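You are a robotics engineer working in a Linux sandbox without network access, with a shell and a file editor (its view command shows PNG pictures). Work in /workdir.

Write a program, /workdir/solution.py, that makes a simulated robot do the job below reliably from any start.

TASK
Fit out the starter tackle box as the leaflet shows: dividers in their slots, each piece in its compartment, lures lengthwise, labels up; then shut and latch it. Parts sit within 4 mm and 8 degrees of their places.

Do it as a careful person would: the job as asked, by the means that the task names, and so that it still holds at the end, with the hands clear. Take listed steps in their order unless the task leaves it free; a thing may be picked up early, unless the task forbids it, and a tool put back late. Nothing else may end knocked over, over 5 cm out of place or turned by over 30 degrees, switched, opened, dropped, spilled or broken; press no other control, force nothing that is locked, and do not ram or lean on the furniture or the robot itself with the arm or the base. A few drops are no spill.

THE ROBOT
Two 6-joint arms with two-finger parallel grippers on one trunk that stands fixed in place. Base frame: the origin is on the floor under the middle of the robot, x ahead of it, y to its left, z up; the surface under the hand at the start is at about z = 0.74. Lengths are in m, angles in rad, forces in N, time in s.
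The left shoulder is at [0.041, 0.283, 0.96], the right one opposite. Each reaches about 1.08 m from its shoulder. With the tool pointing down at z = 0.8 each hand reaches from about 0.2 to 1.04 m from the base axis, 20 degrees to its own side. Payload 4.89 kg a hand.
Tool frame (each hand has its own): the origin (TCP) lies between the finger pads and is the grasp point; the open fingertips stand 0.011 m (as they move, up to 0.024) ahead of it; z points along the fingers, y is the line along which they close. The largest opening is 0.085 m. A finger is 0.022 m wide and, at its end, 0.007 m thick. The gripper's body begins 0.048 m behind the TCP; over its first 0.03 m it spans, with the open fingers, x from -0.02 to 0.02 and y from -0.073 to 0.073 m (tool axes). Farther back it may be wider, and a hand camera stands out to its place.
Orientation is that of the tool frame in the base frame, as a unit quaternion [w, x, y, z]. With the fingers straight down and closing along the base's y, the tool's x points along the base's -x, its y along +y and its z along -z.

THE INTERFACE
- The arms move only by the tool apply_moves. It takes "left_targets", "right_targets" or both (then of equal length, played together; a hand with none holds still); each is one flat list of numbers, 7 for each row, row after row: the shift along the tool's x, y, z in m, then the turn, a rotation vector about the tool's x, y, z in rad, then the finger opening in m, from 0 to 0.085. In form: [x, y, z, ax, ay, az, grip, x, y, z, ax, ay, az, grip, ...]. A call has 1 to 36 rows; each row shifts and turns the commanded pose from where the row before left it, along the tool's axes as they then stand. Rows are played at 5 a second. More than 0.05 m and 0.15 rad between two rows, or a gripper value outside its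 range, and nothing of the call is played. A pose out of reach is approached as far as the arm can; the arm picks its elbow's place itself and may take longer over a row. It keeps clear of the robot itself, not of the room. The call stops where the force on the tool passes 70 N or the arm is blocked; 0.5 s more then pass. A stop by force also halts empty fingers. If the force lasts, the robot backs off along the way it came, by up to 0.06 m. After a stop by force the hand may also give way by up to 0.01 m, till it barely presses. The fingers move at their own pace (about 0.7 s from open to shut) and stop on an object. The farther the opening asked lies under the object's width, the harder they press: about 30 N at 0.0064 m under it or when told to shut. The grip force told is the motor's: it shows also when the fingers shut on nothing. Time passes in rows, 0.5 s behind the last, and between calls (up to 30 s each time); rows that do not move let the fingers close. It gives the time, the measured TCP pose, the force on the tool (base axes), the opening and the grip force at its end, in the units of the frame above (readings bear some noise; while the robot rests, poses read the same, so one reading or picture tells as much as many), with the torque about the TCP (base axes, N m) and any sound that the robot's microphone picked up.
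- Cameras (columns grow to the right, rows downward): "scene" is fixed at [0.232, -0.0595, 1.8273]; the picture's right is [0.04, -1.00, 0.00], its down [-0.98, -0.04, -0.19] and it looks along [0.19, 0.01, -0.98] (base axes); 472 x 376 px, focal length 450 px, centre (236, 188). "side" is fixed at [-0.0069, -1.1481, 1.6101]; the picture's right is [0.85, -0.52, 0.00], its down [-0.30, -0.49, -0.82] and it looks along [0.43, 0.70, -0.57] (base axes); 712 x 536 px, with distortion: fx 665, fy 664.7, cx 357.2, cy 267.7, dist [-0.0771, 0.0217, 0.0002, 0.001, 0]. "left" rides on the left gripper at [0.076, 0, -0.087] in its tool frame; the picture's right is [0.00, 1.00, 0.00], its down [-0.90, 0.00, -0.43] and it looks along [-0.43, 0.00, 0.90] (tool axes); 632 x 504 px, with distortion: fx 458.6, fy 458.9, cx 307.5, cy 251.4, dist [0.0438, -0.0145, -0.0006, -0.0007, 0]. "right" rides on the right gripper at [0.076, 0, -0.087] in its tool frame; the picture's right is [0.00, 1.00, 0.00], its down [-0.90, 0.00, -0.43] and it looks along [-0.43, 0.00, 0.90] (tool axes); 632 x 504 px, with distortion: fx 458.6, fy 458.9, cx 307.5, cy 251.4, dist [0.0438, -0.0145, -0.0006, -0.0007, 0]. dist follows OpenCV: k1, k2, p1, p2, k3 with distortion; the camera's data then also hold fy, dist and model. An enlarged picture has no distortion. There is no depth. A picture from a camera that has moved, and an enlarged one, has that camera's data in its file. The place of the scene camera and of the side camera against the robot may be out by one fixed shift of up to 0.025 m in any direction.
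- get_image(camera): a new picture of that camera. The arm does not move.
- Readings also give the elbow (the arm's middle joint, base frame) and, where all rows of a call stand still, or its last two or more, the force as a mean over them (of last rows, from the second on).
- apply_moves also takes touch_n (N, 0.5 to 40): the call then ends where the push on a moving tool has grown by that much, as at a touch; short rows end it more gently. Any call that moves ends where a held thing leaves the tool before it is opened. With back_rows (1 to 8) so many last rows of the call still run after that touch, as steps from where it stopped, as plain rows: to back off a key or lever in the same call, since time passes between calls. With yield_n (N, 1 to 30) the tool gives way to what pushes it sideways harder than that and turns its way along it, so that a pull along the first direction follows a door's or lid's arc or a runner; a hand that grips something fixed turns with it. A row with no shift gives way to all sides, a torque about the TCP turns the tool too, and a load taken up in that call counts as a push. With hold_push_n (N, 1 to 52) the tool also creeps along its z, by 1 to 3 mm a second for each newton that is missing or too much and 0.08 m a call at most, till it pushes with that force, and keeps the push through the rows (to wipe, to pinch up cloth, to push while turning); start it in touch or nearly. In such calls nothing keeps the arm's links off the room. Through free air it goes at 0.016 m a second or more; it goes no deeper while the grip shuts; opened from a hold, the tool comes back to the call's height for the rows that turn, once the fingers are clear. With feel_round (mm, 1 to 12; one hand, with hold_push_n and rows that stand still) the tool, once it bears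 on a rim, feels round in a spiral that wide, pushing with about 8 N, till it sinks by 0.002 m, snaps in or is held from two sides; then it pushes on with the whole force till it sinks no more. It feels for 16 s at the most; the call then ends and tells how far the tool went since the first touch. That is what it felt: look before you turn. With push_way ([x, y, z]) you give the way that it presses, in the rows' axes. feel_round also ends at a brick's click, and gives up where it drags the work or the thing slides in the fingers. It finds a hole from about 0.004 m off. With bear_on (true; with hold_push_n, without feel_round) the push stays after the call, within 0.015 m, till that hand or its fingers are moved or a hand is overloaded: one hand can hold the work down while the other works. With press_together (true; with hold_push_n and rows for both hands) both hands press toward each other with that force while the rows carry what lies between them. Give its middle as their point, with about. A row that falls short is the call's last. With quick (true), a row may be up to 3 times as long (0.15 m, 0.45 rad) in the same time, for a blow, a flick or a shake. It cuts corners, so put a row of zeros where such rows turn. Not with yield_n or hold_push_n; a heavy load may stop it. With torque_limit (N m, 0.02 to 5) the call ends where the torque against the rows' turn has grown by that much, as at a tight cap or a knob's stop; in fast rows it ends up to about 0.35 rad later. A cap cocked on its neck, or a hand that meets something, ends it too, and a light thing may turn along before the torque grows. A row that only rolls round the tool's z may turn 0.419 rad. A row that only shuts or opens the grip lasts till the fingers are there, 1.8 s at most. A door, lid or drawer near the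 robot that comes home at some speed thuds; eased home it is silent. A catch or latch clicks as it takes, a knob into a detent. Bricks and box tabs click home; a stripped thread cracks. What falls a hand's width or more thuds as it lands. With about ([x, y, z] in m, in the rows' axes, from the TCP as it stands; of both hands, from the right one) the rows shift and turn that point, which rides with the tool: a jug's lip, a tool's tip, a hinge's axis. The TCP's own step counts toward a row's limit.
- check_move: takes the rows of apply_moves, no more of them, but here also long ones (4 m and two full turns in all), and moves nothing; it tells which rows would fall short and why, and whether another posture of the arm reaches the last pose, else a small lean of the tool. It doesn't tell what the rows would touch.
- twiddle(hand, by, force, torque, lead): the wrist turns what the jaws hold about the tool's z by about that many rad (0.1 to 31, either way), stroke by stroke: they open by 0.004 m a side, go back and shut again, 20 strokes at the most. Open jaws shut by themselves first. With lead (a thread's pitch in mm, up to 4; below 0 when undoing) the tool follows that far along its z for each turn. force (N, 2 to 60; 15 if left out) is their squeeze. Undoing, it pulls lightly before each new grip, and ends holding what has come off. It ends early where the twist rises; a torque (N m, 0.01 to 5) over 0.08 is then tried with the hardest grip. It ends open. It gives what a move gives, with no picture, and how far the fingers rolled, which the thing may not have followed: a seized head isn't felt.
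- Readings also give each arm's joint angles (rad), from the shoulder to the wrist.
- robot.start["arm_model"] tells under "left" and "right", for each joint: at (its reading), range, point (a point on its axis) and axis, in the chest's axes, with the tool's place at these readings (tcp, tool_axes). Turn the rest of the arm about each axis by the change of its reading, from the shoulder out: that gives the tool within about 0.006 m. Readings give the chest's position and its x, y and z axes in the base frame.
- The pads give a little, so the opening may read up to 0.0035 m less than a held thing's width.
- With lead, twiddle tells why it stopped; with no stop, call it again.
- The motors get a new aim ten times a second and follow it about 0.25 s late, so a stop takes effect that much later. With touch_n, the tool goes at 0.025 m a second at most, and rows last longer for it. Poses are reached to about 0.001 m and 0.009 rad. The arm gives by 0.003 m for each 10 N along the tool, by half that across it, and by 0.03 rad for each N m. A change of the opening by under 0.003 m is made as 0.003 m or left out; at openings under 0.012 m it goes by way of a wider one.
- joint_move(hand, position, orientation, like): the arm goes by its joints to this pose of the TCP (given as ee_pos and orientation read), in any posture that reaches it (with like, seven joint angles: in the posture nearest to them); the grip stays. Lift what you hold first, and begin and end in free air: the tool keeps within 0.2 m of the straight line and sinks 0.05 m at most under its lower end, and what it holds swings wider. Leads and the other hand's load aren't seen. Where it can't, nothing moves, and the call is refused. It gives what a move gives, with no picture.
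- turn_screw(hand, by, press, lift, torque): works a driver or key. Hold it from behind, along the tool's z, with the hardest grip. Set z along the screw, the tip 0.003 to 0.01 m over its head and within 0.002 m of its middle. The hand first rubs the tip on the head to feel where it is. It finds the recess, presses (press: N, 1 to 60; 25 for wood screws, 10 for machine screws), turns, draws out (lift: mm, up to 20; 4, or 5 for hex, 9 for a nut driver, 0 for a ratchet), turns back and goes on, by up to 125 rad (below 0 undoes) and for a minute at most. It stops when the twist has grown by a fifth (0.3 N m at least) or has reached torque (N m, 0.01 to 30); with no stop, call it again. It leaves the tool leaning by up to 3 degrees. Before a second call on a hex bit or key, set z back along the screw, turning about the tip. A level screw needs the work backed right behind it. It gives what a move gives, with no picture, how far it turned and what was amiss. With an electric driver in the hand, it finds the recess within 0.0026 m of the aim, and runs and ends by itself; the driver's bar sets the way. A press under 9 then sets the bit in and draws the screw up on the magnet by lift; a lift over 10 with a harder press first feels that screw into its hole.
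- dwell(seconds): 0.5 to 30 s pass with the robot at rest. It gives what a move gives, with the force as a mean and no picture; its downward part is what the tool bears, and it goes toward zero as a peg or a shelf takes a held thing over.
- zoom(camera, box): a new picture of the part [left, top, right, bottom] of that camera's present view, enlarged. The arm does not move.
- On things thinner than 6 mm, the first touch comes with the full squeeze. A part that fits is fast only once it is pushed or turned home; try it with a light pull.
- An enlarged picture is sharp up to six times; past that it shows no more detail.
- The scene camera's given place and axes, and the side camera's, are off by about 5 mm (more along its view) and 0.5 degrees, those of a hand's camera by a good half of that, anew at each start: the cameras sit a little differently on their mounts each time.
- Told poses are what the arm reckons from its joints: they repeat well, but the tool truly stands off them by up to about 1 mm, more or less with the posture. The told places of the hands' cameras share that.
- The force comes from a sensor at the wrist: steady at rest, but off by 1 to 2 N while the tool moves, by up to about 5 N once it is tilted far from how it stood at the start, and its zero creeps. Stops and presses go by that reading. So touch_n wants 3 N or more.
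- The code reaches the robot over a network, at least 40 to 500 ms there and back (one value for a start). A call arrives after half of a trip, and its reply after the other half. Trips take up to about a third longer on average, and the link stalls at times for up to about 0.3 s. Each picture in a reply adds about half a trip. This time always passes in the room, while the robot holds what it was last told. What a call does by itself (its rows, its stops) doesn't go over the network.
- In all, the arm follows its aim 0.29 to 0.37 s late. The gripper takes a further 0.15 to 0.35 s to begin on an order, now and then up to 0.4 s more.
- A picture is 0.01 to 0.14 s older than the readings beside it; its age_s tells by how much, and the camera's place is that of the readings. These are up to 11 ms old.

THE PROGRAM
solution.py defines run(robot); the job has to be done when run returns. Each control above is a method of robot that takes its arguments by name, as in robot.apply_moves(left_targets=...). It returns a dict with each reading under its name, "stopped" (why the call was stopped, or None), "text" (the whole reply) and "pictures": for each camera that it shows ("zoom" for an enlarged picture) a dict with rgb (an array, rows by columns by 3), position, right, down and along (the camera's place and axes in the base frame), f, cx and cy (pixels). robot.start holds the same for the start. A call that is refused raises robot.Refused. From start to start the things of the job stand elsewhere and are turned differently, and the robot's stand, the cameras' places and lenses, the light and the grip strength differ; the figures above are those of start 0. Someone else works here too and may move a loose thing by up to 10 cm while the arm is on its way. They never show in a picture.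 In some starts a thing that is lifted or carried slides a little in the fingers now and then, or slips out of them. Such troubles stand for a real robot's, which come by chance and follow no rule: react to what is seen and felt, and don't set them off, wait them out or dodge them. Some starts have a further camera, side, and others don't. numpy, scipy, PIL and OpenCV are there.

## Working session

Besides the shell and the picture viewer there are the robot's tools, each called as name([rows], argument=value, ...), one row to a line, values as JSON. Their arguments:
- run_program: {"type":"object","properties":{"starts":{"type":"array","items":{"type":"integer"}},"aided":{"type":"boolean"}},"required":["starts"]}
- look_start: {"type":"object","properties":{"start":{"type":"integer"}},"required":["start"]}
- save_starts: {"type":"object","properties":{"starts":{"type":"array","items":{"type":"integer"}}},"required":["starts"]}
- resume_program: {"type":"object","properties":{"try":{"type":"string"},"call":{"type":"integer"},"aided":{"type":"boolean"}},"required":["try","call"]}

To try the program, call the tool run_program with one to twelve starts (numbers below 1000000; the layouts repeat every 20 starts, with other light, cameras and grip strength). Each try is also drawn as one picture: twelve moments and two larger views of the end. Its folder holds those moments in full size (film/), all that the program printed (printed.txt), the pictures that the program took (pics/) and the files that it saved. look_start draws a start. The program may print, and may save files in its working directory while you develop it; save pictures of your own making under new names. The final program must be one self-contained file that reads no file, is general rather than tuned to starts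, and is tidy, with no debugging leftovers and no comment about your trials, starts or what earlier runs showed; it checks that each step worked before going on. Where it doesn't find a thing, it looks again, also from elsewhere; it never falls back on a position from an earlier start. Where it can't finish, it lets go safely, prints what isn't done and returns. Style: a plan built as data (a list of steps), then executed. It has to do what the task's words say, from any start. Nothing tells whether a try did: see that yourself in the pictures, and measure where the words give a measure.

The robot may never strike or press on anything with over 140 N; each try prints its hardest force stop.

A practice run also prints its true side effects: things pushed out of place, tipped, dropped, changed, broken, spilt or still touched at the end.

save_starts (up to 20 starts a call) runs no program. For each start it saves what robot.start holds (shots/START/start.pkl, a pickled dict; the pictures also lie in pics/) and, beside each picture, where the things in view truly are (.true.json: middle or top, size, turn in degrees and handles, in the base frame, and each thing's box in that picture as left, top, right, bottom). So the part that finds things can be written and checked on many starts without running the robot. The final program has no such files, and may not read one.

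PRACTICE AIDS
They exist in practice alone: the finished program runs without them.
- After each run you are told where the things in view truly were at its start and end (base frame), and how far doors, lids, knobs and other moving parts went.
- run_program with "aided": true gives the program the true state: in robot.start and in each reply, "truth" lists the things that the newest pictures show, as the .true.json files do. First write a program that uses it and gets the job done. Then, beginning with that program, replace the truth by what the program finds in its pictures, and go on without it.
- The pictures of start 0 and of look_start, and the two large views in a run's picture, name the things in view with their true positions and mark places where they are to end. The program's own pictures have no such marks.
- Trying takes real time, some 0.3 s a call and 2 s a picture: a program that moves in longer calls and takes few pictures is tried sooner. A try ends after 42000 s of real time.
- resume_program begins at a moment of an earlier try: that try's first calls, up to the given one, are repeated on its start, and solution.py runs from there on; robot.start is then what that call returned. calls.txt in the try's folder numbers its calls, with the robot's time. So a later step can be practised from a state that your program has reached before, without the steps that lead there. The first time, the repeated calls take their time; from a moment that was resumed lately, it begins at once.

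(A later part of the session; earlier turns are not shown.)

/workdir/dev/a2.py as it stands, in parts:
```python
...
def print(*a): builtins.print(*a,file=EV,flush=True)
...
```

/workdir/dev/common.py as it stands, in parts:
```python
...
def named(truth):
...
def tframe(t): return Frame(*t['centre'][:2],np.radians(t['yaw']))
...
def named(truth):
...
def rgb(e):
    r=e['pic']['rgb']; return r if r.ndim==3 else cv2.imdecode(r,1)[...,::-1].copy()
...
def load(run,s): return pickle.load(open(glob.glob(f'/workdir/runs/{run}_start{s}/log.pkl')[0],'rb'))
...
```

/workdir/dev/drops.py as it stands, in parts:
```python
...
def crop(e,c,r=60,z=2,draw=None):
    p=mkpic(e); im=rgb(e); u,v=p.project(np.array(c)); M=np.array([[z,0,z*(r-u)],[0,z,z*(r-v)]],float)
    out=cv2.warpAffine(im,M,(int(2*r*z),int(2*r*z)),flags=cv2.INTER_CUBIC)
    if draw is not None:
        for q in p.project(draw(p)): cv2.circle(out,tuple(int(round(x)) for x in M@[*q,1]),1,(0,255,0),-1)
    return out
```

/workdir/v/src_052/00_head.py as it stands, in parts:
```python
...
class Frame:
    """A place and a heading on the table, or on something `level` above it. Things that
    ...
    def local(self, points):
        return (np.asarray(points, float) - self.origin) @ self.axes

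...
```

View /tmp/end.png

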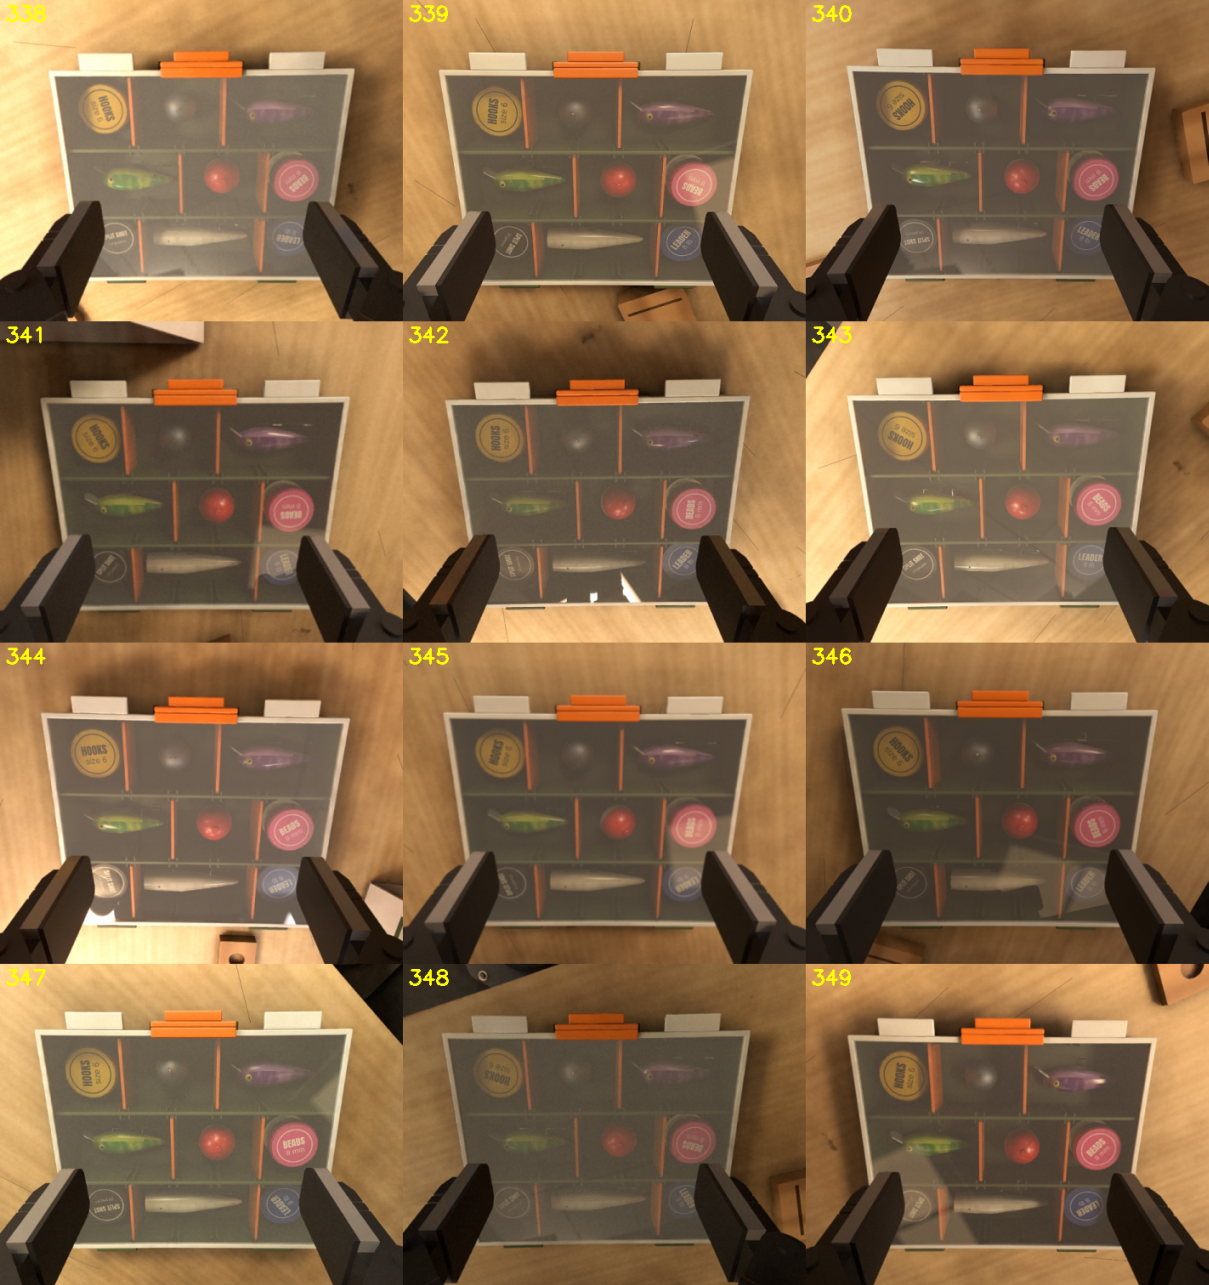

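```bash
cd /workdir && cat > dev/strip.py <<'EOF'
# strip.py RUN START first last [scale cols]: montage of the run's pictures between two call numbers
import sys,glob,cv2,numpy as np
run,s,a,b=sys.argv[1],sys.argv[2],int(sys.argv[3]),int(sys.argv[4]); k=float(sys.argv[5]) if len(sys.argv)>5 else .33; C=int(sys.argv[6]) if len(sys.argv)>6 else 7
num=lambda p:int(p.split('/')[-1].split('_')[0])
T=[]
for f in sorted(glob.glob(f'/workdir/runs/{run}_start{s}/pics/*.png'),key=num):
    if a<=num(f)<=b and ('left' in f or 'right' in f):
        im=cv2.resize(cv2.imread(f),None,fx=k,fy=k,interpolation=cv2.INTER_AREA); cv2.putText(im,f.split('/')[-1][:5],(3,14),0,.5,(0,255,255),1); T.append(im)
print(len(T))
while len(T)%C: T.append(T[0]*0)
cv2.imwrite('/tmp/end.png',np.vstack([np.hstack(T[i:i+C]) for i in range(0,len(T),C)]))
EOF
python dev/strip.py 053 339 125 290 0.3 8; cat runs/053_start339/pics/$(ls runs/053_start339/pics | grep json | sed -n 30p) | cut -c1-600
```

```text
28
{"position": [0.6127, 0.2339, 0.9456], "right": [-0.0711, 0.9974, -0.0], "down": [0.9011, 0.0642, 0.4287], "along": [0.4277, 0.0305, -0.9035], "f": 458.6, "cx": 307.5, "cy": 251.4, "fy": 458.9, "dist": [0.0438, -0.0145, -0.0006, -0.0007, 0], "model": "radial", "age_s": 0.022}
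```

View /tmp/end.png

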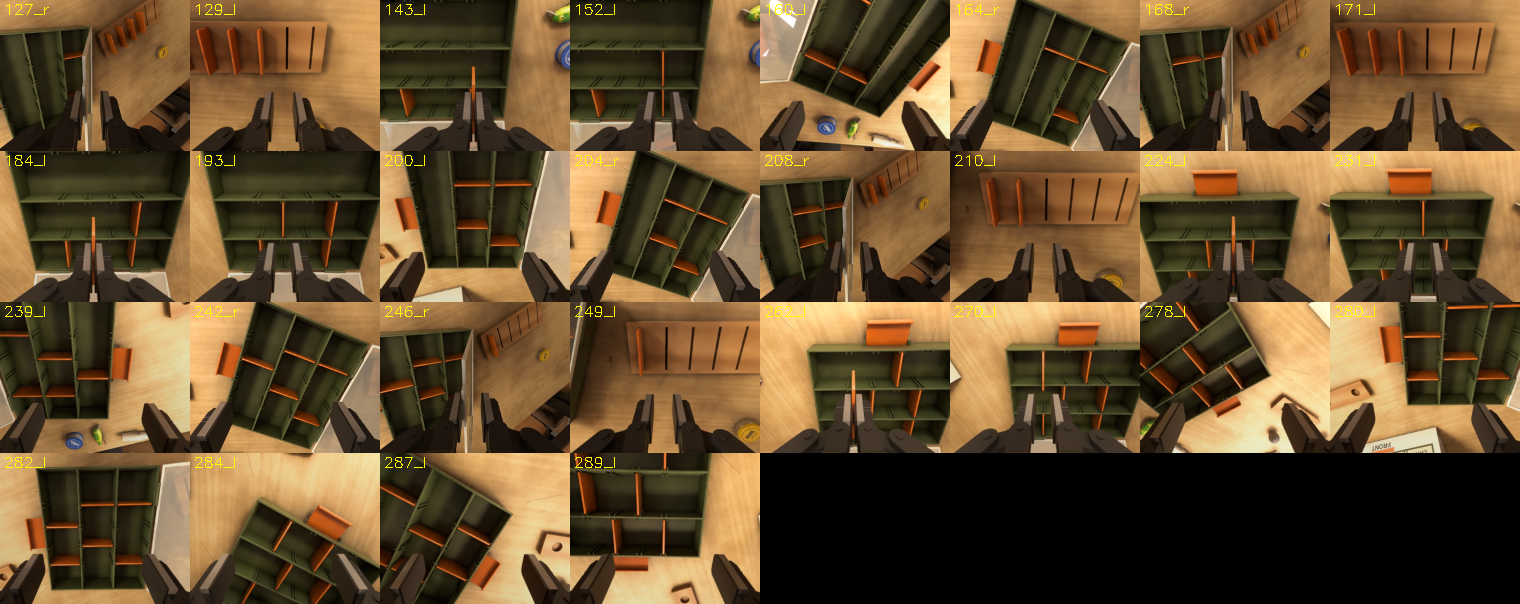

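```bash
cd /workdir && python - <<'EOF'
import cv2,numpy as np
d='/workdir/runs/053_start339/pics/'
T=[]
for f,(x,y) in (('263_left',(312,260)),('270_left',(312,235)),('278_left',(320,255)),('280_left',(308,250)),('287_left',(318,270)),('289_left',(310,280))):
    im=cv2.imread(d+f+'.png'); p=cv2.resize(im[y-100:y+100,x-100:x+100],None,fx=2.1,fy=2.1,interpolation=cv2.INTER_CUBIC); cv2.putText(p,f,(3,14),0,.5,(0,255,255),1); T.append(p)
cv2.imwrite('/tmp/end.png',np.vstack([np.hstack(T[:3]),np.hstack(T[3:])]))
EOF
sed -n 263,282p runs/053_start339/calls.txt | tr '\n' ';'
```

```text
263 591.7 s apply_moves;264 591.8 s get_image;265 603.4 s apply_moves;266 603.5 s get_image;267 608.7 s apply_moves;268 608.8 s get_image;269 612.3 s apply_moves;270 612.4 s get_image;271 620.4 s apply_moves;272 620.5 s get_image;273 623.4 s apply_moves;274 623.5 s get_image;275 633.4 s get_image;276 635.6 s apply_moves;277 637.2 s apply_moves;278 639.9 s apply_moves;279 641.9 s apply_moves;280 642.9 s apply_moves;281 646.3 s apply_moves;282 646.4 s get_image;[ WARN:0@0.011] global loadsave.cpp:275 findDecoder imread_('/workdir/runs/053_start339/pics/263_left.png'): can't open/read file: check file path/integrity
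Traceback (most recent call last):
  File "<stdin>", line 5, in <module>
TypeError: 'NoneType' object is not subscriptable
```

View /tmp/end.png

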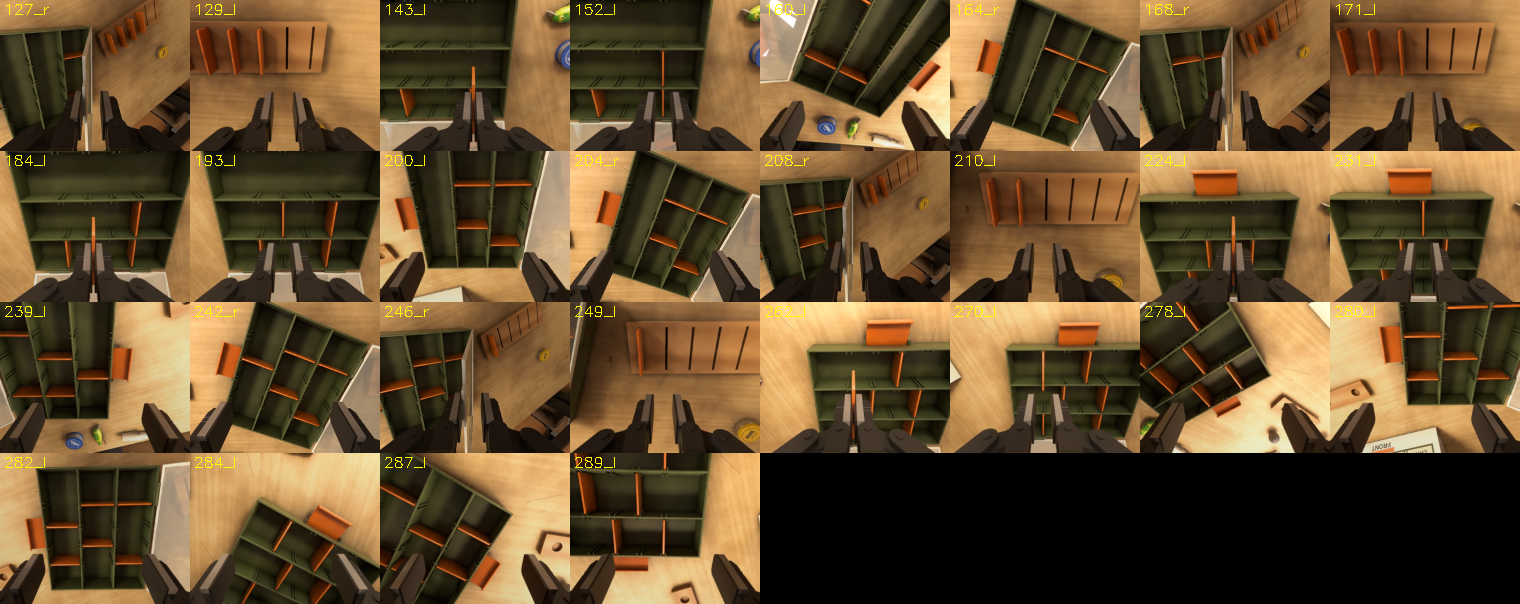

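```bash
cd /workdir && python - <<'EOF'
import cv2,numpy as np,glob
F=[f for f in sorted(glob.glob('/workdir/runs/053_start339/pics/*_left.png')) if 258<=int(f.split('/')[-1][:3])<=289]
print([f.split('/')[-1] for f in F])
T=[]
for f in F[:2]+F[2:4]+F[-2:]:
    im=cv2.imread(f); x,y=312,255; p=cv2.resize(im[y-100:y+100,x-100:x+100],None,fx=2,fy=2,interpolation=cv2.INTER_CUBIC); cv2.putText(p,f.split('/')[-1],(3,14),0,.5,(0,255,255),1); T.append(p)
cv2.imwrite('/tmp/crop.png',np.vstack([np.hstack(T[:3]),np.hstack(T[3:])]))
EOF
sed -n 236,262p runs/053_start339/calls.txt | tr '\n' ';'
```

```text
['262_left.png', '270_left.png', '278_left.png', '280_left.png', '282_left.png', '284_left.png', '287_left.png', '289_left.png']
236 524.2 s apply_moves;237 530.6 s apply_moves;238 530.8 s get_image;239 535.2 s apply_moves;240 535.4 s get_image;241 537.2 s apply_moves;242 537.4 s get_image;243 542.0 s apply_moves;244 542.1 s get_image;245 550.0 s apply_moves;246 550.1 s get_image;247 553.0 s apply_moves;248 553.1 s get_image;249 557.4 s apply_moves;250 557.5 s get_image;251 570.8 s apply_moves;252 570.9 s get_image;253 572.4 s apply_moves;254 572.5 s get_image;255 574.5 s apply_moves;256 574.6 s get_image;257 577.8 s apply_moves;258 577.9 s get_image;259 581.4 s apply_moves;260 581.5 s get_image;261 589.5 s apply_moves;262 589.6 s get_image;
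```

View /tmp/crop.png

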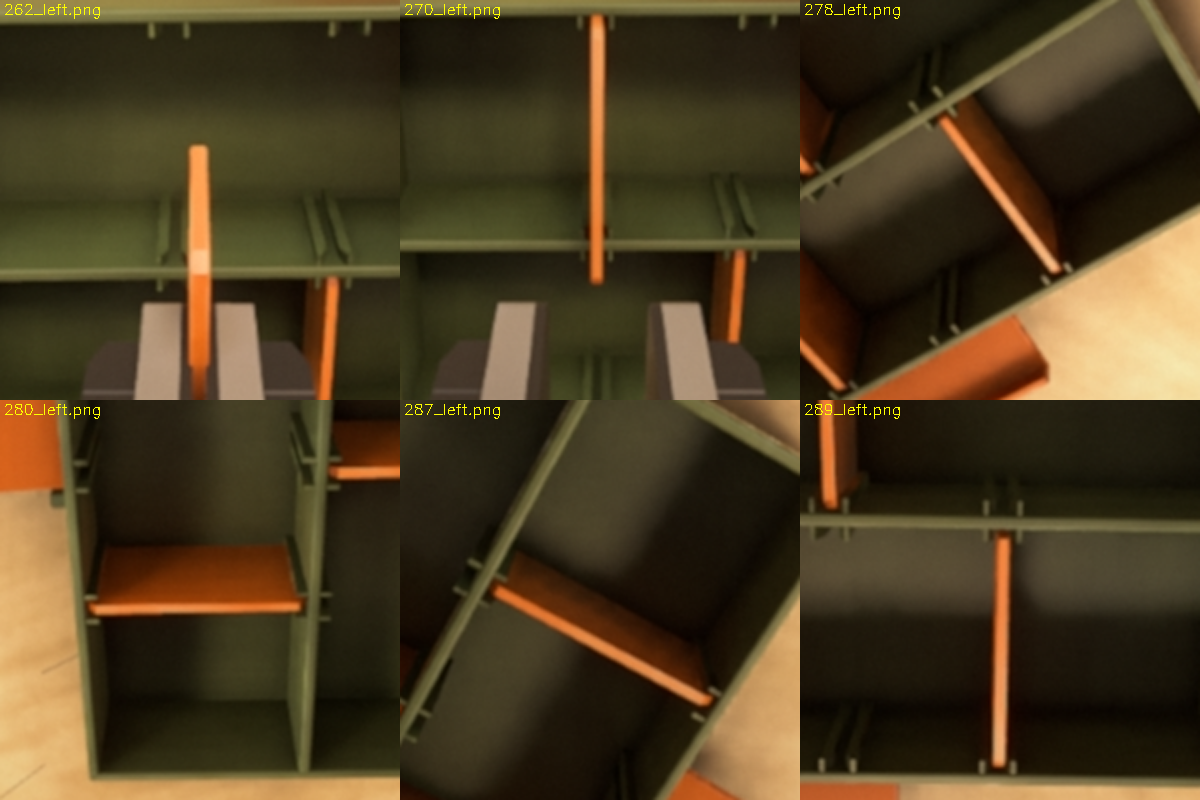

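```bash
cd /workdir && cat > dev/align.py <<'EOF'
# align.py RUN START firstpic lastpic: the calls between pictures, with their durations
import sys,glob,json
run,s,a,b=sys.argv[1],sys.argv[2],int(sys.argv[3]),int(sys.argv[4]); d=f'/workdir/runs/{run}_start{s}'
num=lambda p:int(p.split('/')[-1].split('_')[0])
P=[p for p in sorted(glob.glob(d+'/pics/*.png'),key=num) if num(p)>0]; C=[l.split() for l in open(d+'/calls.txt')]
k=0;t0=0;acc=[]
for c in C:
    t=float(c[1])
    if c[3]=='get_image':
        p=P[k];k+=1
        if a<=num(p)<=b: print(' '.join(acc),'-> call',c[0],p.split('/')[-1],json.load(open(p[:-3]+'json'))['position'])
        acc=[]
    else: acc.append('%.1f'%(t-t0))
    t0=t
EOF
python dev/align.py 053 339 224 312
```

```text
1.8 1.4 1.7 1.6 1.6 1.5 3.0 5.4 1.6 3.8 4.2 -> call 188 224_left.png [0.6046, -0.2222, 0.9623]
1.7 3.4 2.0 1.8 1.9 1.6 -> call 195 231_left.png [0.6106, -0.2231, 0.9632]
1.2 1.2 2.8 1.9 1.0 7.8 -> call 202 239_left.png [0.7437, -0.1951, 0.9892]
7.6 3.3 -> call 205 242_right.png [0.5885, -0.1105, 1.0057]
2.5 2.6 4.7 -> call 209 246_right.png [0.5186, -0.0993, 1.0383]
3.9 -> call 211 249_left.png [0.6214, 0.0969, 0.9433]
2.0 1.4 1.7 1.4 1.6 1.5 3.2 4.8 1.6 3.9 4.4 -> call 223 262_left.png [0.673, -0.2505, 0.9645]
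1.9 2.8 9.2 1.3 2.0 2.0 1.5 -> call 231 270_left.png [0.675, -0.2526, 0.9869]
1.2 1.4 2.9 1.9 1.0 6.4 -> call 238 278_left.png [0.797, -0.1095, 0.9897]
4.4 -> call 240 280_left.png [0.5971, -0.1349, 0.9886]
1.8 -> call 242 282_left.png [0.5945, -0.0787, 1.0064]
4.6 -> call 244 284_left.png [0.7153, -0.2476, 0.9725]
7.9 -> call 246 287_left.png [0.7749, -0.1658, 0.9732]
2.9 -> call 248 289_left.png [0.7289, -0.1095, 0.9726]
4.3 -> call 250 291_left.png [0.6344, -0.1876, 0.972]
13.3 -> call 252 293_left.png [0.7054, -0.2338, 1.1187]
1.5 -> call 254 295_left.png [0.7039, -0.2342, 1.1185]
2.0 -> call 256 297_left.png [0.6706, -0.1929, 1.0065]
3.2 -> call 258 299_left.png [0.6377, -0.2268, 0.972]
3.5 -> call 260 302_left.png [0.7348, -0.2542, 0.9723]
8.0 -> call 262 304_left.png [0.7625, -0.1571, 0.9729]
2.1 -> call 264 306_left.png [0.7332, -0.1291, 0.9727]
11.6 -> call 266 308_left.png [0.7107, -0.036, 1.0074]
5.2 -> call 268 310_left.png [0.6379, -0.2176, 0.9716]
```

```bash
cd /workdir && cat src/*.py dev/a2.py > solution.py && cat src/20_picture.py | sed -n 1,147p
```

```text
# ---------------------------------------------------------------- pictures

class Picture:
    """A hand camera's picture. `fix` corrects the camera's told place: a shift and a
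    turn in its own axes. The hand itself and what it holds are masked out; `hides`
    may be set to a function that tells which other points are out of sight."""

    def __init__(self, data, tool, opening, fix, load, table):
        self.tool, self.hides = tool, None
        self.told = np.array(data["position"]), np.c_[data["right"], data["down"], data["along"]]
        self.lens = np.array(data.get("dist", np.zeros(5)), float)
        self.focal = np.array([data["f"], data.get("fy", data["f"])])
        self.middle = np.array([data["cx"], data["cy"]])
        self.logs = np.log(cv2.GaussianBlur(data["rgb"].astype(np.float32), (0, 0), 0.7) + 6)
        self.correct(np.zeros(6))
        self.free = np.ones(self.logs.shape[:2], np.float32)
        self.hide(np.r_[finger_outline(opening), load])
        self.correct(fix)
        self.balance(table)

    def balance(self, usual):
        self.table = table_colour(self.logs[::4, ::4][self.free[::4, ::4] > 0], usual)

    def correct(self, fix):
        self.position = self.told[0] + self.told[1] @ fix[:3]
        self.axes = self.told[1] @ turn(fix[3:])

    def hide(self, balls):
        for ball in placed(balls, self.tool[None])[0]:
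            depth = (ball[:3] - self.position) @ self.axes[:, 2]
            if depth > 0.03:
                u, v = self.project(ball[:3])
                radius = 1.15 * self.focal[0] * ball[3] / depth
                cv2.circle(self.free, (int(u), int(v)), int(radius) + 2, 0, -1)

    def cover(self, block, margin):
        """Masks out what a block hides."""
        lattice = np.array(list(product(np.linspace(-1, 1, 9), repeat=3)))
        points = block.centre + (lattice * (block.half + margin)) @ block.axes.T
        points = points[(points - self.position) @ self.axes[:, 2] > 0.02]
        if len(points):
            hull = cv2.convexHull(np.round(self.project(points)).astype(np.int32))
            cv2.fillConvexPoly(self.free, hull, 0)

    def project(self, points):
        seen = (np.asarray(points) - self.position) @ self.axes
        x, y = np.moveaxis(seen[..., :2] / np.maximum(seen[..., 2:], 1e-3), -1, 0)
        k1, k2, p1, p2, k3 = self.lens
        r = np.minimum(x * x + y * y, 1.5)
        gain = 1 + r * (k1 + r * (k2 + r * k3))
        bent = np.stack([x * gain + 2 * p1 * x * y + p2 * (r + 2 * x * x),
                         y * gain + 2 * p2 * x * y + p1 * (r + 2 * y * y)], -1)
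        return self.middle + self.focal * bent

    def rays(self, pixels):
        matrix = np.array([[self.focal[0], 0, self.middle[0]], [0, self.focal[1], self.middle[1]],
                           [0, 0, 1]])
        flat = cv2.undistortPoints(np.array(pixels, float).reshape(-1, 1, 2), matrix, self.lens)
        return np.c_[flat[:, 0], np.ones(len(flat))] @ self.axes.T

    def slide(self, points, z):
        """Where the lines of sight through the points cross the level z."""
        sight = np.asarray(points) - self.position
        return self.position + sight * ((z - self.position[2]) / sight[..., 2])[..., None]

    def sample(self, points):
        """Log colours at the points, and whether each one is in view."""
        pixels = self.project(points).astype(np.float32)
        shape = pixels.shape[:-1]
        pixels = np.resize(pixels, (-(-pixels.size // 1024), 512, 2))
        colours = cv2.remap(self.logs, pixels, None, cv2.INTER_LINEAR, borderMode=cv2.BORDER_REPLICATE)
        free = cv2.remap(self.free, pixels, None, cv2.INTER_LINEAR)
        count = int(np.prod(shape))
        free = free.ravel()[:count].reshape(shape) > 0.99
        return (colours.reshape(-1, 3)[:count].reshape(*shape, 3),
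                free & ~self.hides(self, points) if self.hides else free)

    def tint_of(self, logs):
        logs = logs - self.table
        return -np.diff(logs, axis=-1) - NEUTRAL, logs.mean(-1)

    def tints(self, points):
        """Tint and lightness at the points, and whether each one is in view."""
        logs, free = self.sample(points)
        return *self.tint_of(logs), free

    def tones(self, points):
        """Hue, saturation and lightness at the points, and whether each one is in view."""
        tint, light, free = self.tints(points)
        return tones_of(tint, light), free


def tones_of(tint, light):
    a, b = np.moveaxis(tint, -1, 0)
    return np.degrees(np.arctan2(b, a)), np.hypot(a, b), light


def table_colour(logs, usual=None):
    """The log colour of the wood among the pixels; `usual` is how it looked before."""
    tint, light = -np.diff(logs, axis=1), logs.mean(1)
    warm, yellow = tint.T
    if usual is None:
        wood = (warm + yellow > 0.4) & (warm > 0.1) & (warm < 0.5) & (yellow < 0.8)
    else:
        wood = np.linalg.norm(tint + np.diff(usual), axis=1) < 0.09
    wood &= light > np.percentile(light, 95) - 0.7
    if wood.mean() < 0.08:
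        return np.median(logs, 0) if usual is None else usual
    return np.median(logs[wood], 0)


def likeness(tones, *colours):
    """From 0 to 1, how well the tones fit one of the named colours."""
    best = 0.0
    for ranges in (COLOURS[colour] for colour in colours):
        middle = np.mean(ranges[0])
        values = ((tones[0] - middle + 180) % 360 - 180 + middle, *tones[1:])
        fit = 1.0
        for value, (low, high), soft in zip(values, ranges, (8, 0.08, 0.2)):
            fit = fit * np.clip(0.5 + np.minimum(value - low, high - value) / soft, 0, 1)
        best = np.maximum(best, fit)
    return best.astype(np.float32)


def finger_outline(opening):
    """Balls that hide the fingers from the hand's own camera."""
    half, tip = opening / 2, finger_tip(opening)
    balls = [(x, s * (half + 0.004), tip - z, 0.0065) for s in (-1, 1)
             for x in (-0.008, 0, 0.008) for z in np.arange(0.003, 0.04, 0.005)]
    balls += [(0.004, s * (half + y), tip - z, 0.011) for s in (-1, 1)
              for y, z in ((0.007, 0.028), (0.010, 0.040), (0.022, 0.044), (0.028, 0.054))]
    return np.array(balls)


def grid(half_u, half_v, step, z):
    """Points of a level raster; the first index runs along u, the second along v."""
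    u, v = (np.arange(-round(half / step), round(half / step) + 1) * step
            for half in (half_u, half_v))
    return np.stack(np.broadcast_arrays(u[:, None], v[None], z), -1)


def peak_offset(values, index):
    """Where between the samples a peak lies."""
    a, b, c = values[index - 1:index + 2]
    return 0.5 * (a - c) / min(a - 2 * b + c, -1e-9)
```

run_program(starts=[339,349,341], aided=true)

```text
start 339: the program ran to its end; ended at 9013 s after 3123 calls; force stops 0; side effects: kit perch on the floor; picture: runs/054_start339/film.png
truly, at the start (base frame, m): starter tackle box middle [0.677, -0.099, 0.76], turned -21.0 degrees; divider middle [0.658, 0.24, 0.762], turned -86.0 degrees; divider middle [0.66, 0.206, 0.762], turned -86.0 degrees; divider middle [0.663, 0.172, 0.762], turned -86.0 degrees; divider middle [0.665, 0.139, 0.762], turned -86.0 degrees; divider middle [0.668, 0.105, 0.762], turned -86.0 degrees; divider middle [0.671, 0.071, 0.762], turned -86.0 degrees; leader spool middle [0.469, -0.036, 0.749], turned -151.0 degrees; popper middle [0.431, -0.199, 0.749], turned 76.0 degrees; split shot tin middle [0.458, 0.154, 0.75], turned -27.0 degrees; bead jar middle [0.516, 0.292, 0.754], turned -58.0 degrees; bobber middle [0.677, -0.483, 0.756], turned -50.0 degrees; crankbait middle [0.462, -0.1, 0.748], turned -8.0 degrees; crankbait middle [0.544, -0.418, 0.748], turned 167.0 degrees; cannonball sinker middle [0.619, -0.366, 0.753], turned 8.0 degrees; hook tin middle [0.812, 0.271, 0.75], turned 164.0 degrees
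truly, at the end (base frame, m): starter tackle box middle [0.514, -0.105, 0.76], turned -36.0 degrees; divider middle [0.505, -0.024, 0.761], turned -36.0 degrees; divider middle [0.595, -0.088, 0.761], turned -36.0 degrees; divider middle [0.484, -0.084, 0.755], turned 45.0 degrees; divider middle [0.529, -0.116, 0.762], turned 144.0 degrees; divider middle [0.464, -0.144, 0.761], turned -36.0 degrees; divider middle [0.523, -0.187, 0.761], turned -35.0 degrees; leader spool middle [0.418, -0.008, 0.749], turned -160.0 degrees; popper middle [0.414, -0.203, 0.749], turned 89.0 degrees; split shot tin middle [0.458, 0.154, 0.75], turned -27.0 degrees; bead jar middle [0.516, 0.292, 0.754], turned -58.0 degrees; bobber middle [0.677, -0.483, 0.756], turned -50.0 degrees; crankbait middle [0.466, 0.033, 0.008], turned 19.0 degrees; crankbait middle [0.544, -0.418, 0.748], turned 167.0 degrees; cannonball sinker middle [0.619, -0.366, 0.753], turned 8.0 degrees; hook tin middle [0.812, 0.271, 0.75], turned 164.0 degrees

start 349: the program ran to its end; ended at 928 s after 542 calls; force stops 0; side effects: none; picture: runs/054_start349/film.png
truly, at the start (base frame, m): starter tackle box middle [0.553, -0.103, 0.76], turned 63.0 degrees; divider middle [0.67, 0.251, 0.762], turned -68.0 degrees; divider middle [0.683, 0.22, 0.762], turned -68.0 degrees; divider middle [0.696, 0.188, 0.762], turned -68.0 degrees; divider middle [0.708, 0.157, 0.762], turned -68.0 degrees; divider middle [0.721, 0.125, 0.762], turned -68.0 degrees; divider middle [0.734, 0.094, 0.762], turned -68.0 degrees; leader spool middle [0.464, 0.223, 0.749], turned 125.0 degrees; popper middle [0.405, -0.389, 0.749], turned -81.0 degrees; split shot tin middle [0.544, 0.175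, 0.75], turned 144.0 degrees; bead jar middle [0.494, 0.089, 0.754], turned -70.0 degrees; bobber middle [0.431, -0.282, 0.756], turned 37.0 degrees; crankbait middle [0.481, -0.4, 0.748], turned 86.0 degrees; crankbait middle [0.431, -0.483, 0.748], turned 168.0 degrees; cannonball sinker middle [0.714, -0.46, 0.753], turned -6.0 degrees; hook tin middle [0.549, 0.287, 0.75], turned -43.0 degrees
truly, at the end (base frame, m): starter tackle box middle [0.552, -0.105, 0.76], turned 61.0 degrees; divider middle [0.473, -0.124, 0.761], turned -119.0 degrees; divider middle [0.526, -0.028, 0.761], turned 61.0 degrees; divider middle [0.526, -0.153, 0.761], turned -118.0 degrees; divider middle [0.561, -0.089, 0.761], turned -119.0 degrees; divider middle [0.598, -0.15, 0.761], turned -119.0 degrees; divider middle [0.632, -0.085, 0.761], turned -119.0 degrees; leader spool middle [0.459, -0.149, 0.753], turned 95.0 degrees; popper middle [0.498, -0.076, 0.753], turned 61.0 degrees; split shot tin middle [0.539, -0.004, 0.754], turned 117.0 degrees; bead jar middle [0.514, -0.177, 0.758], turned -161.0 degrees; bobber middle [0.544, -0.122, 0.76], turned 7.0 degrees; crankbait middle [0.585, -0.047, 0.752], turned 61.0 degrees; crankbait middle [0.576, -0.19, 0.752], turned 59.0 degrees; cannonball sinker middle [0.614, -0.118, 0.757], turned 180.0 degrees; hook tin middle [0.646, -0.061, 0.754], turned -48.0 degrees

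start 341: the program ran to its end; ended at 1126 s after 555 calls; force stops 0; side effects: none; picture: runs/054_start341/film.png
truly, at the start (base frame, m): starter tackle box middle [0.661, -0.011, 0.76], turned 4.0 degrees; divider middle [0.554, 0.315, 0.762], turned -58.0 degrees; divider middle [0.572, 0.286, 0.762], turned -58.0 degrees; divider middle [0.59, 0.257, 0.762], turned -58.0 degrees; divider middle [0.608, 0.229, 0.762], turned -58.0 degrees; divider middle [0.626, 0.2, 0.762], turned -58.0 degrees; divider middle [0.644, 0.171, 0.762], turned -58.0 degrees; leader spool middle [0.5, 0.013, 0.749], turned 80.0 degrees; popper middle [0.391, -0.331, 0.749], turned 132.0 degrees; split shot tin middle [0.377, 0.075, 0.75], turned -130.0 degrees; bead jar middle [0.322, 0.194, 0.754], turned 3.0 degrees; bobber middle [0.624, -0.285, 0.756], turned 32.0 degrees; crankbait middle [0.394, -0.024, 0.748], turned 174.0 degrees; crankbait middle [0.492, -0.069, 0.748], turned -112.0 degrees; cannonball sinker middle [0.528, -0.387, 0.753], turned 5.0 degrees; hook tin middle [0.427, 0.2, 0.75], turned 143.0 degrees
truly, at the end (base frame, m): starter tackle box middle [0.662, -0.019, 0.76], turned 5.0 degrees; divider middle [0.602, 0.038, 0.761], turned 5.0 degrees; divider middle [0.712, 0.047, 0.761], turned 5.0 degrees; divider middle [0.607, -0.024, 0.761], turned -175.0 degrees; divider middle [0.68, -0.017, 0.761], turned -175.0 degrees; divider middle [0.649, -0.081, 0.761], turned -175.0 degrees; divider middle [0.721, -0.075, 0.761], turned -175.0 degrees; leader spool middle [0.574, 0.036, 0.753], turned 146.0 degrees; popper middle [0.657, 0.042, 0.753], turned 4.0 degrees; split shot tin middle [0.74, 0.048, 0.754], turned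 148.0 degrees; bead jar middle [0.579, -0.025, 0.758], turned 9.0 degrees; bobber middle [0.643, -0.021, 0.76], turned -53.0 degrees; crankbait middle [0.726, -0.013, 0.752], turned 4.0 degrees; crankbait middle [0.601, -0.084, 0.752], turned 5.0 degrees; cannonball sinker middle [0.685, -0.079, 0.757], turned -81.0 degrees; hook tin middle [0.749, -0.072, 0.754], turned 122.0 degrees
```

```bash
cd /workdir && cat src/*.py > solution.py && grep -v "lift \|heard" runs/054_start339/events.txt | cut -c1-130 | sed -n 1,125p
```

```text
0 > survey
11 > calibrate left
33 > calibrate right
56 > take stock
  seen 15 rack [666. 157.] bar None
56 > stow divider 1
  56 pick left divider 0 lean 0  room 6.2
  125 BOX True 4.8 check_box
  132 touch 0.4
137 > stow divider 2
  137 pick left divider 0 lean -0.35  room 5.0
  194 touch -0.1
203 > stow divider 3
  203 pick left divider 0 lean 0 60 room 14.0
  254 BOX True 2.9 check_box
  283 BOX True 6.8 check_box
  291 touch -4.1
stow divider 3: the divider 3 does not stand in its slot
  311 all divider 3 [0.  0.  2.5] tilt 86 true 85 box [-42.7  -0.9  22.5] plate
  311 pick right plate 1 lean -0.35  room 3.1
stow divider 3: the fingers missed the divider 3
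  361 all divider 3 [-0.2 -0.2  1.6] tilt 85 true 84 box [-41.3  -0.4  20.6] plate
  361 drag divider 3 [  5.1 -15.6   0. ] -8
make room round the divider 3: no fingertip can get onto the divider 3
  370 pick left plate 1 lean 0.35  room 2.2
stow divider 3: the fingers missed the divider 3
  406 all divider 3 [-0.5 -0.2  3.4] tilt 80 true 77 box [-39.5  -0.5  21.4] plate
  406 drag divider 3 [ -5.9 -29.5   0. ] 42
make room round the divider 3: no fingertip can get onto the divider 3
  417 pick left plate 1 lean -0.35  room 2.5
stow divider 3: the fingers missed the divider 3
  447 all divider 3 [-1.2  0.1  3.3] tilt 78 true 74 box [-38.5  -1.1  20.3] plate
  447 drag divider 3 [ -4.9 -29.1   0. ] 45
make room round the divider 3: no fingertip can get onto the divider 3
  458 pick right plate 1 lean -0.35  room 1.3
stow divider 3: the fingers missed the divider 3
  488 all divider 3 [-0.5  0.8  1.8] tilt 80 true 77 box [-36.6  -0.1  16.8] plate
  488 drag divider 3 [ 0.7 -0.   0. ] 18
make room round the divider 3: no fingertip can get onto the divider 3
  497 pick right plate 0 lean -0.15  room -3.2
stow divider 3: the fingers missed the divider 3
  533 all divider 3 [-0.9  0.5  1.4] tilt 80 true 77 box [-36.9  -0.3  16.4] plate
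  533 drag divider 3 [-18.  -30.2   0. ] 52
make room round the divider 3: no fingertip can get onto the divider 3
  543 pick right plate 0 lean 0.15  room -2.5
stow divider 3: the fingers missed the divider 3
  579 all divider 3 [-0.3  0.5  1.7] tilt 80 true 77 box [-36.8  -0.1  16.7] plate
  579 drag divider 3 [-18.  -30.4   0. ] 51
make room round the divider 3: no fingertip can get onto the divider 3
  589 pick left plate 1 lean 0.35  room 0.6
stow divider 3: the fingers missed the divider 3
  626 all divider 3 [-0.1 -0.1  3.5] tilt 82 true 77 box [-36.5  -0.6  18.5] plate
  626 drag divider 3 [-18.6 -29.9   0. ] 51
make room round the divider 3: no fingertip can get onto the divider 3
  640 pick right plate 1 lean 0  room -3.6
stow divider 3: the fingers missed the divider 3
659 > stow divider 4
  659 pick left divider 0 lean 0 60 room 14.0
  738 BOX True 2.7 check_box
  745 touch 0.4
749 > stow divider 5
  749 pick left divider 0 lean 0 60 room 14.0
  800 BOX True 2.4 check_box
  814 STOP stopped in row 2 (left hand): it sank and bears again, or is held from two sides; the commanded pose is now th
  821 BOX True 2.9 check_box
  828 touch 0.2
832 > stow divider 6
  832 pick left divider 0 lean 0 60 room 20.0
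  884 BOX True 2.8 check_box
  903 touch 0.4
908 > stow divider 3
  928 all divider 3 [-0.1 -0.2  3.9] tilt 81 true 77 box [-36.7  -0.3  18.9] plate
make room round the divider 3: there is none to gain
928 > take out divider 4
  928 pick right divider 0 lean 0  room 16.9
  965 set aside
  992 all divider 4 [-0.7  1.  -0.1] tilt 2 true 0 box [ -82.  -188.4   16.9] divider
  992 drag divider 3 [36.3 -7.1  0. ] 0
draw the divider 3 clear: no fingertip can get onto the divider 3
1001 > take out divider 3
  1023 all divider 3 [-0.4  0.7  1.7] tilt 80 true 77 box [-37.   -0.6  16.7] plate
  1023 drag divider 3 [-31.2 -30.    0. ] 51
make room round the divider 3: no fingertip can get onto the divider 3
  1046 pick right plate 0 lean 0.15  room -2.5
take out divider 3: the fingers missed the divider 3
  1064 BOX True 3.7 look_at_box
  1084 all divider 3 [-0.5 -0.1  1.8] tilt 80 true 77 box [-36.7  -0.2  16.8] plate
  1084 drag divider 3 [-25.  -30.3   0. ] 51
make room round the divider 3: no fingertip can get onto the divider 3
  1112 pick right plate 0 lean -0.15  room -2.7
take out divider 3: the fingers missed the divider 3
  1133 BOX True 3.0 look_at_box
  1151 all divider 3 [-0.4  0.5  1.9] tilt 80 true 77 box [-36.5  -0.2  16.9] plate
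  1151 drag divider 3 [-24.6 -30.3   0. ] 50
make room round the divider 3: no fingertip can get onto the divider 3
  1162 pick left plate 0 lean 0.15  room -3.0
take out divider 3: the fingers missed the divider 3
  1201 all divider 3 [ 0.  -0.4  3.3] tilt 82 true 78 box [-36.7  -0.4  18.3] plate
  1201 drag divider 3 [-28.3 -30.1   0. ] 50
make room round the divider 3: no fingertip can get onto the divider 3
  1211 pick right plate 1 lean 0  room -3.5
take out divider 3: the fingers missed the divider 3
  1244 all divider 3 [-0.4  0.4  2.2] tilt 80 true 78 box [-36.7  -0.2  17.2] plate
  1244 drag divider 3 [-24.8 -30.3   0. ] 50
make room round the divider 3: no fingertip can get onto the divider 3
  1254 pick left plate 0 lean -0.15  room -3.0
take out divider 3: the fingers missed the divider 3
  1289 all divider 3 [-0.9 -0.7  3.5] tilt 82 true 77 box [-36.6  -1.1  18.5] plate
  1289 drag divider 3 [-31.2 -29.5   0. ] 50
make room round the divider 3: no fingertip can get onto the divider 3
  1302 pick left plate 1 lean 0  room -3.4
take out divider 3: the fingers missed the divider 3
  1339 all divider 3 [-0.5 -0.5  3.8] tilt 82 true 77 box [-36.6  -0.6  18.8] plate
  1339 drag divider 3 [-0.5  0.5  0. ] 17
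make room round the divider 3: no fingertip can get onto the divider 3
  1353 pick left plate 1 lean 0  room -3.2
take out divider 3: the fingers missed the divider 3
  1396 all divider 3 [-0.8 -0.5  3.5] tilt 82 true 77 box [-36.6  -0.4  18.5] plate
  1396 drag divider 3 [-28.5 -30.1   0. ] 49
make room round the divider 3: no fingertip can get onto the divider 3
  1410 pick right plate 1 lean -0.15  room -2.5
take out divider 3: the fingers missed the divider 3
  1446 all divider 3 [-0.5  0.1  2. ] tilt 81 true 77 box [-36.6  -0.1  17. ] plate
  1446 drag divider 3 [-25.6 -30.4   0. ] 51
make room round the divider 3: no fingertip can get onto the divider 3
```

```bash
cd /workdir && grep -n "BOX\|STOP\|lift " runs/054_start339/events.txt | awk '$3!="BOX" || $4=="False" || $5>5' | cut -c1-110 | head -50; cat > /tmp/v1.py <<'EOF'
exec(open('/workdir/dev/common.py').read())
L=load('054',339); T=[]
for e in L:
    if 225<e['time']<312:
        B=tframe(named(e['truth'])['box']) if 'box' in named(e['truth']) else None
        D=[t for t in e['truth'] if t['name']=='divider']
        d=min(D,key=lambda t:np.linalg.norm(B.local(t['centre'])[:2]-[-.055,0])) if B and D else None
        print(int(e['time']),e['name'],e['by'],e['hand'],B and (B.xy*1e3,np.degrees(B.yaw)),B and B.local(Frame(*e['box']).origin)[:2]*1e3,'%.1f'%np.degrees(e['box'][2]),d and (B.local(d['centre'])*1e3,d['tilt'],d['yaw']),B and B.local(e['tool'][:3])*1e3)
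        T.append(cv2.resize(rgb(e)[60:420,130:490,::-1],None,fx=.85,fy=.85,interpolation=cv2.INTER_AREA))
T=T[:8]
while len(T)%4: T.append(T[0]*0)
cv2.imwrite('/tmp/crop.png',np.vstack([np.hstack(T[i:i+4]) for i in range(0,len(T),4)]))
EOF
python /tmp/v1.py; awk '$2>253 && $2<293' runs/054_start339/calls.txt | tr '\n' ';'
```

```text
8:  88 lift divider 1 True 0.6 N
13:  149 lift divider 2 True 1.2 N
17:  235 lift divider 3 True 0.8 N
19:  283 BOX True 6.8 check_box
62:  686 lift divider 4 True 0.5 N
67:  780 lift divider 5 True 0.2 N
69:  814 STOP stopped in row 2 (left hand): it sank and bears again, or is held from two sides; the commanded 
74:  862 lift divider 6 True 1.1 N
82:  962 lift divider 4 True 0.7 N
137:  1495 lift divider 4 True 0.9 N
138:  1510 STOP stopped in row 2 (right hand): it sank and bears again, or is held from two sides; the command
145:  1577 lift divider 4 True 0.8 N
200:  2146 lift divider 4 True 0.1 N
207:  2222 lift divider 4 True 0.4 N
264:  2751 lift divider 4 True 0.7 N
265:  2767 STOP stopped in row 2 (right hand): it sank and bears again, or is held from two sides; the command
274:  2838 lift divider 4 True 1.5 N
329:  3381 lift divider 4 True 1.3 N
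330:  3396 STOP stopped in row 2 (right hand): it sank and bears again, or is held from two sides; the command
338:  3459 lift divider 4 True 0.3 N
393:  3993 lift divider 4 True 0.4 N
400:  4068 lift divider 4 True 1.2 N
444:  4492 BOX True 5.5 look_at_box
457:  4622 lift divider 4 True 1.4 N
464:  4704 lift divider 4 True 1.2 N
518:  5254 lift divider 4 True 0.7 N
519:  5270 STOP stopped in row 2 (right hand): it sank and bears again, or is held from two sides; the command
526:  5332 lift divider 4 True 0.8 N
542:  5507 BOX True 5.8 look_at_box
583:  5889 lift divider 4 True 0.5 N
584:  5906 STOP stopped in row 2 (right hand): it sank and bears again, or is held from two sides; the command
591:  5969 lift divider 4 True 0.4 N
647:  6538 lift divider 4 True 0.5 N
648:  6554 STOP stopped in row 2 (right hand): it sank and bears again, or is held from two sides; the command
656:  6627 lift divider 4 True 0.8 N
678:  6852 BOX True 5.2 look_at_box
713:  7177 lift divider 4 True 0.4 N
715:  7196 STOP stopped in row 2 (right hand): it sank and bears again, or is held from two sides; the command
723:  7264 lift divider 4 True 1.2 N
781:  7819 lift divider 4 True 0.4 N
788:  7898 lift divider 4 True 0.6 N
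799:  8008 BOX False 0.0 look_at_box
823:  8210 BOX False 0.0 look_at_box
824:  8212 BOX False 0.0 look_at_box
825:  8218 BOX False 0.0 look_at_box
848:  8436 lift divider 4 True 0.7 N
857:  8530 lift divider 4 True 0.7 N
893:  8887 BOX False 0.0 look_at_box
894:  8889 BOX False 0.0 look_at_box
895:  8895 BOX False 0.0 look_at_box
226 aim_at close_in left (array([ 679., -107.]), np.float64(-21.0)) [-1.    2.72] -21.5 (array([-55.24,  60.2 ,  21.  ]), 0, -21.0) [-100.78  292.4   118.3 ]
254 check_box bring_over_place left (array([ 679., -107.]), np.float64(-21.0)) [-1.    2.72] -21.5 (array([-58.08,   3.41, 115.  ]), 0, -22.0) [-58.41   0.93 140.5 ]
282 check_box check_divider left (array([ 677., -101.]), np.float64(-23.0)) [ 4.32 -4.71] -20.9 (array([-54.01, -10.97,  32.  ]), 90, -2.0) [-52.    -3.93 161.8 ]
293 look_at_box examine_all_round left (array([ 677., -101.]), np.float64(-23.0)) [-0.4   0.19] -22.9 (array([-43.07,  -0.9 ,  20.  ]), 85, 37.0) [ -0.16 -28.53 171.7 ]
296 examine_all_round examine_all_round left (array([ 677., -101.]), np.float64(-23.0)) [-0.38  0.14] -22.9 (array([-43.07,  -0.9 ,  20.  ]), 85, 37.0) [-50.98  -6.32 136.8 ]
304 examine_all_round examine_all_round left (array([ 677., -101.]), np.float64(-23.0)) [-0.38  0.14] -22.9 (array([-43.07,  -0.9 ,  20.  ]), 85, 37.0) [-48.13   5.64 137.6 ]
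307 examine_all_round examine_all_round left (array([ 677., -101.]), np.float64(-23.0)) [-0.38  0.14] -22.9 (array([-43.07,  -0.9 ,  20.  ]), 85, 37.0) [-59.43   8.45 137.  ]
311 examine_all_round examine_all_round left (array([ 677., -101.]), np.float64(-23.0)) [-0.38  0.14] -22.9 (array([-43.07,  -0.9 ,  20.  ]), 85, 37.0) [-62.83  -2.99 137.3 ]
109 254.5 s apply_moves;110 254.6 s get_image;111 256.5 s apply_moves;112 259.1 s apply_moves;113 276.5 s apply_moves;114 277.9 s apply_moves;115 279.2 s apply_moves;116 281.2 s apply_moves;117 282.8 s apply_moves;118 282.9 s get_image;119 284.1 s apply_moves;120 285.4 s apply_moves;121 288.2 s apply_moves;122 290.6 s apply_moves;123 291.5 s apply_moves;
```

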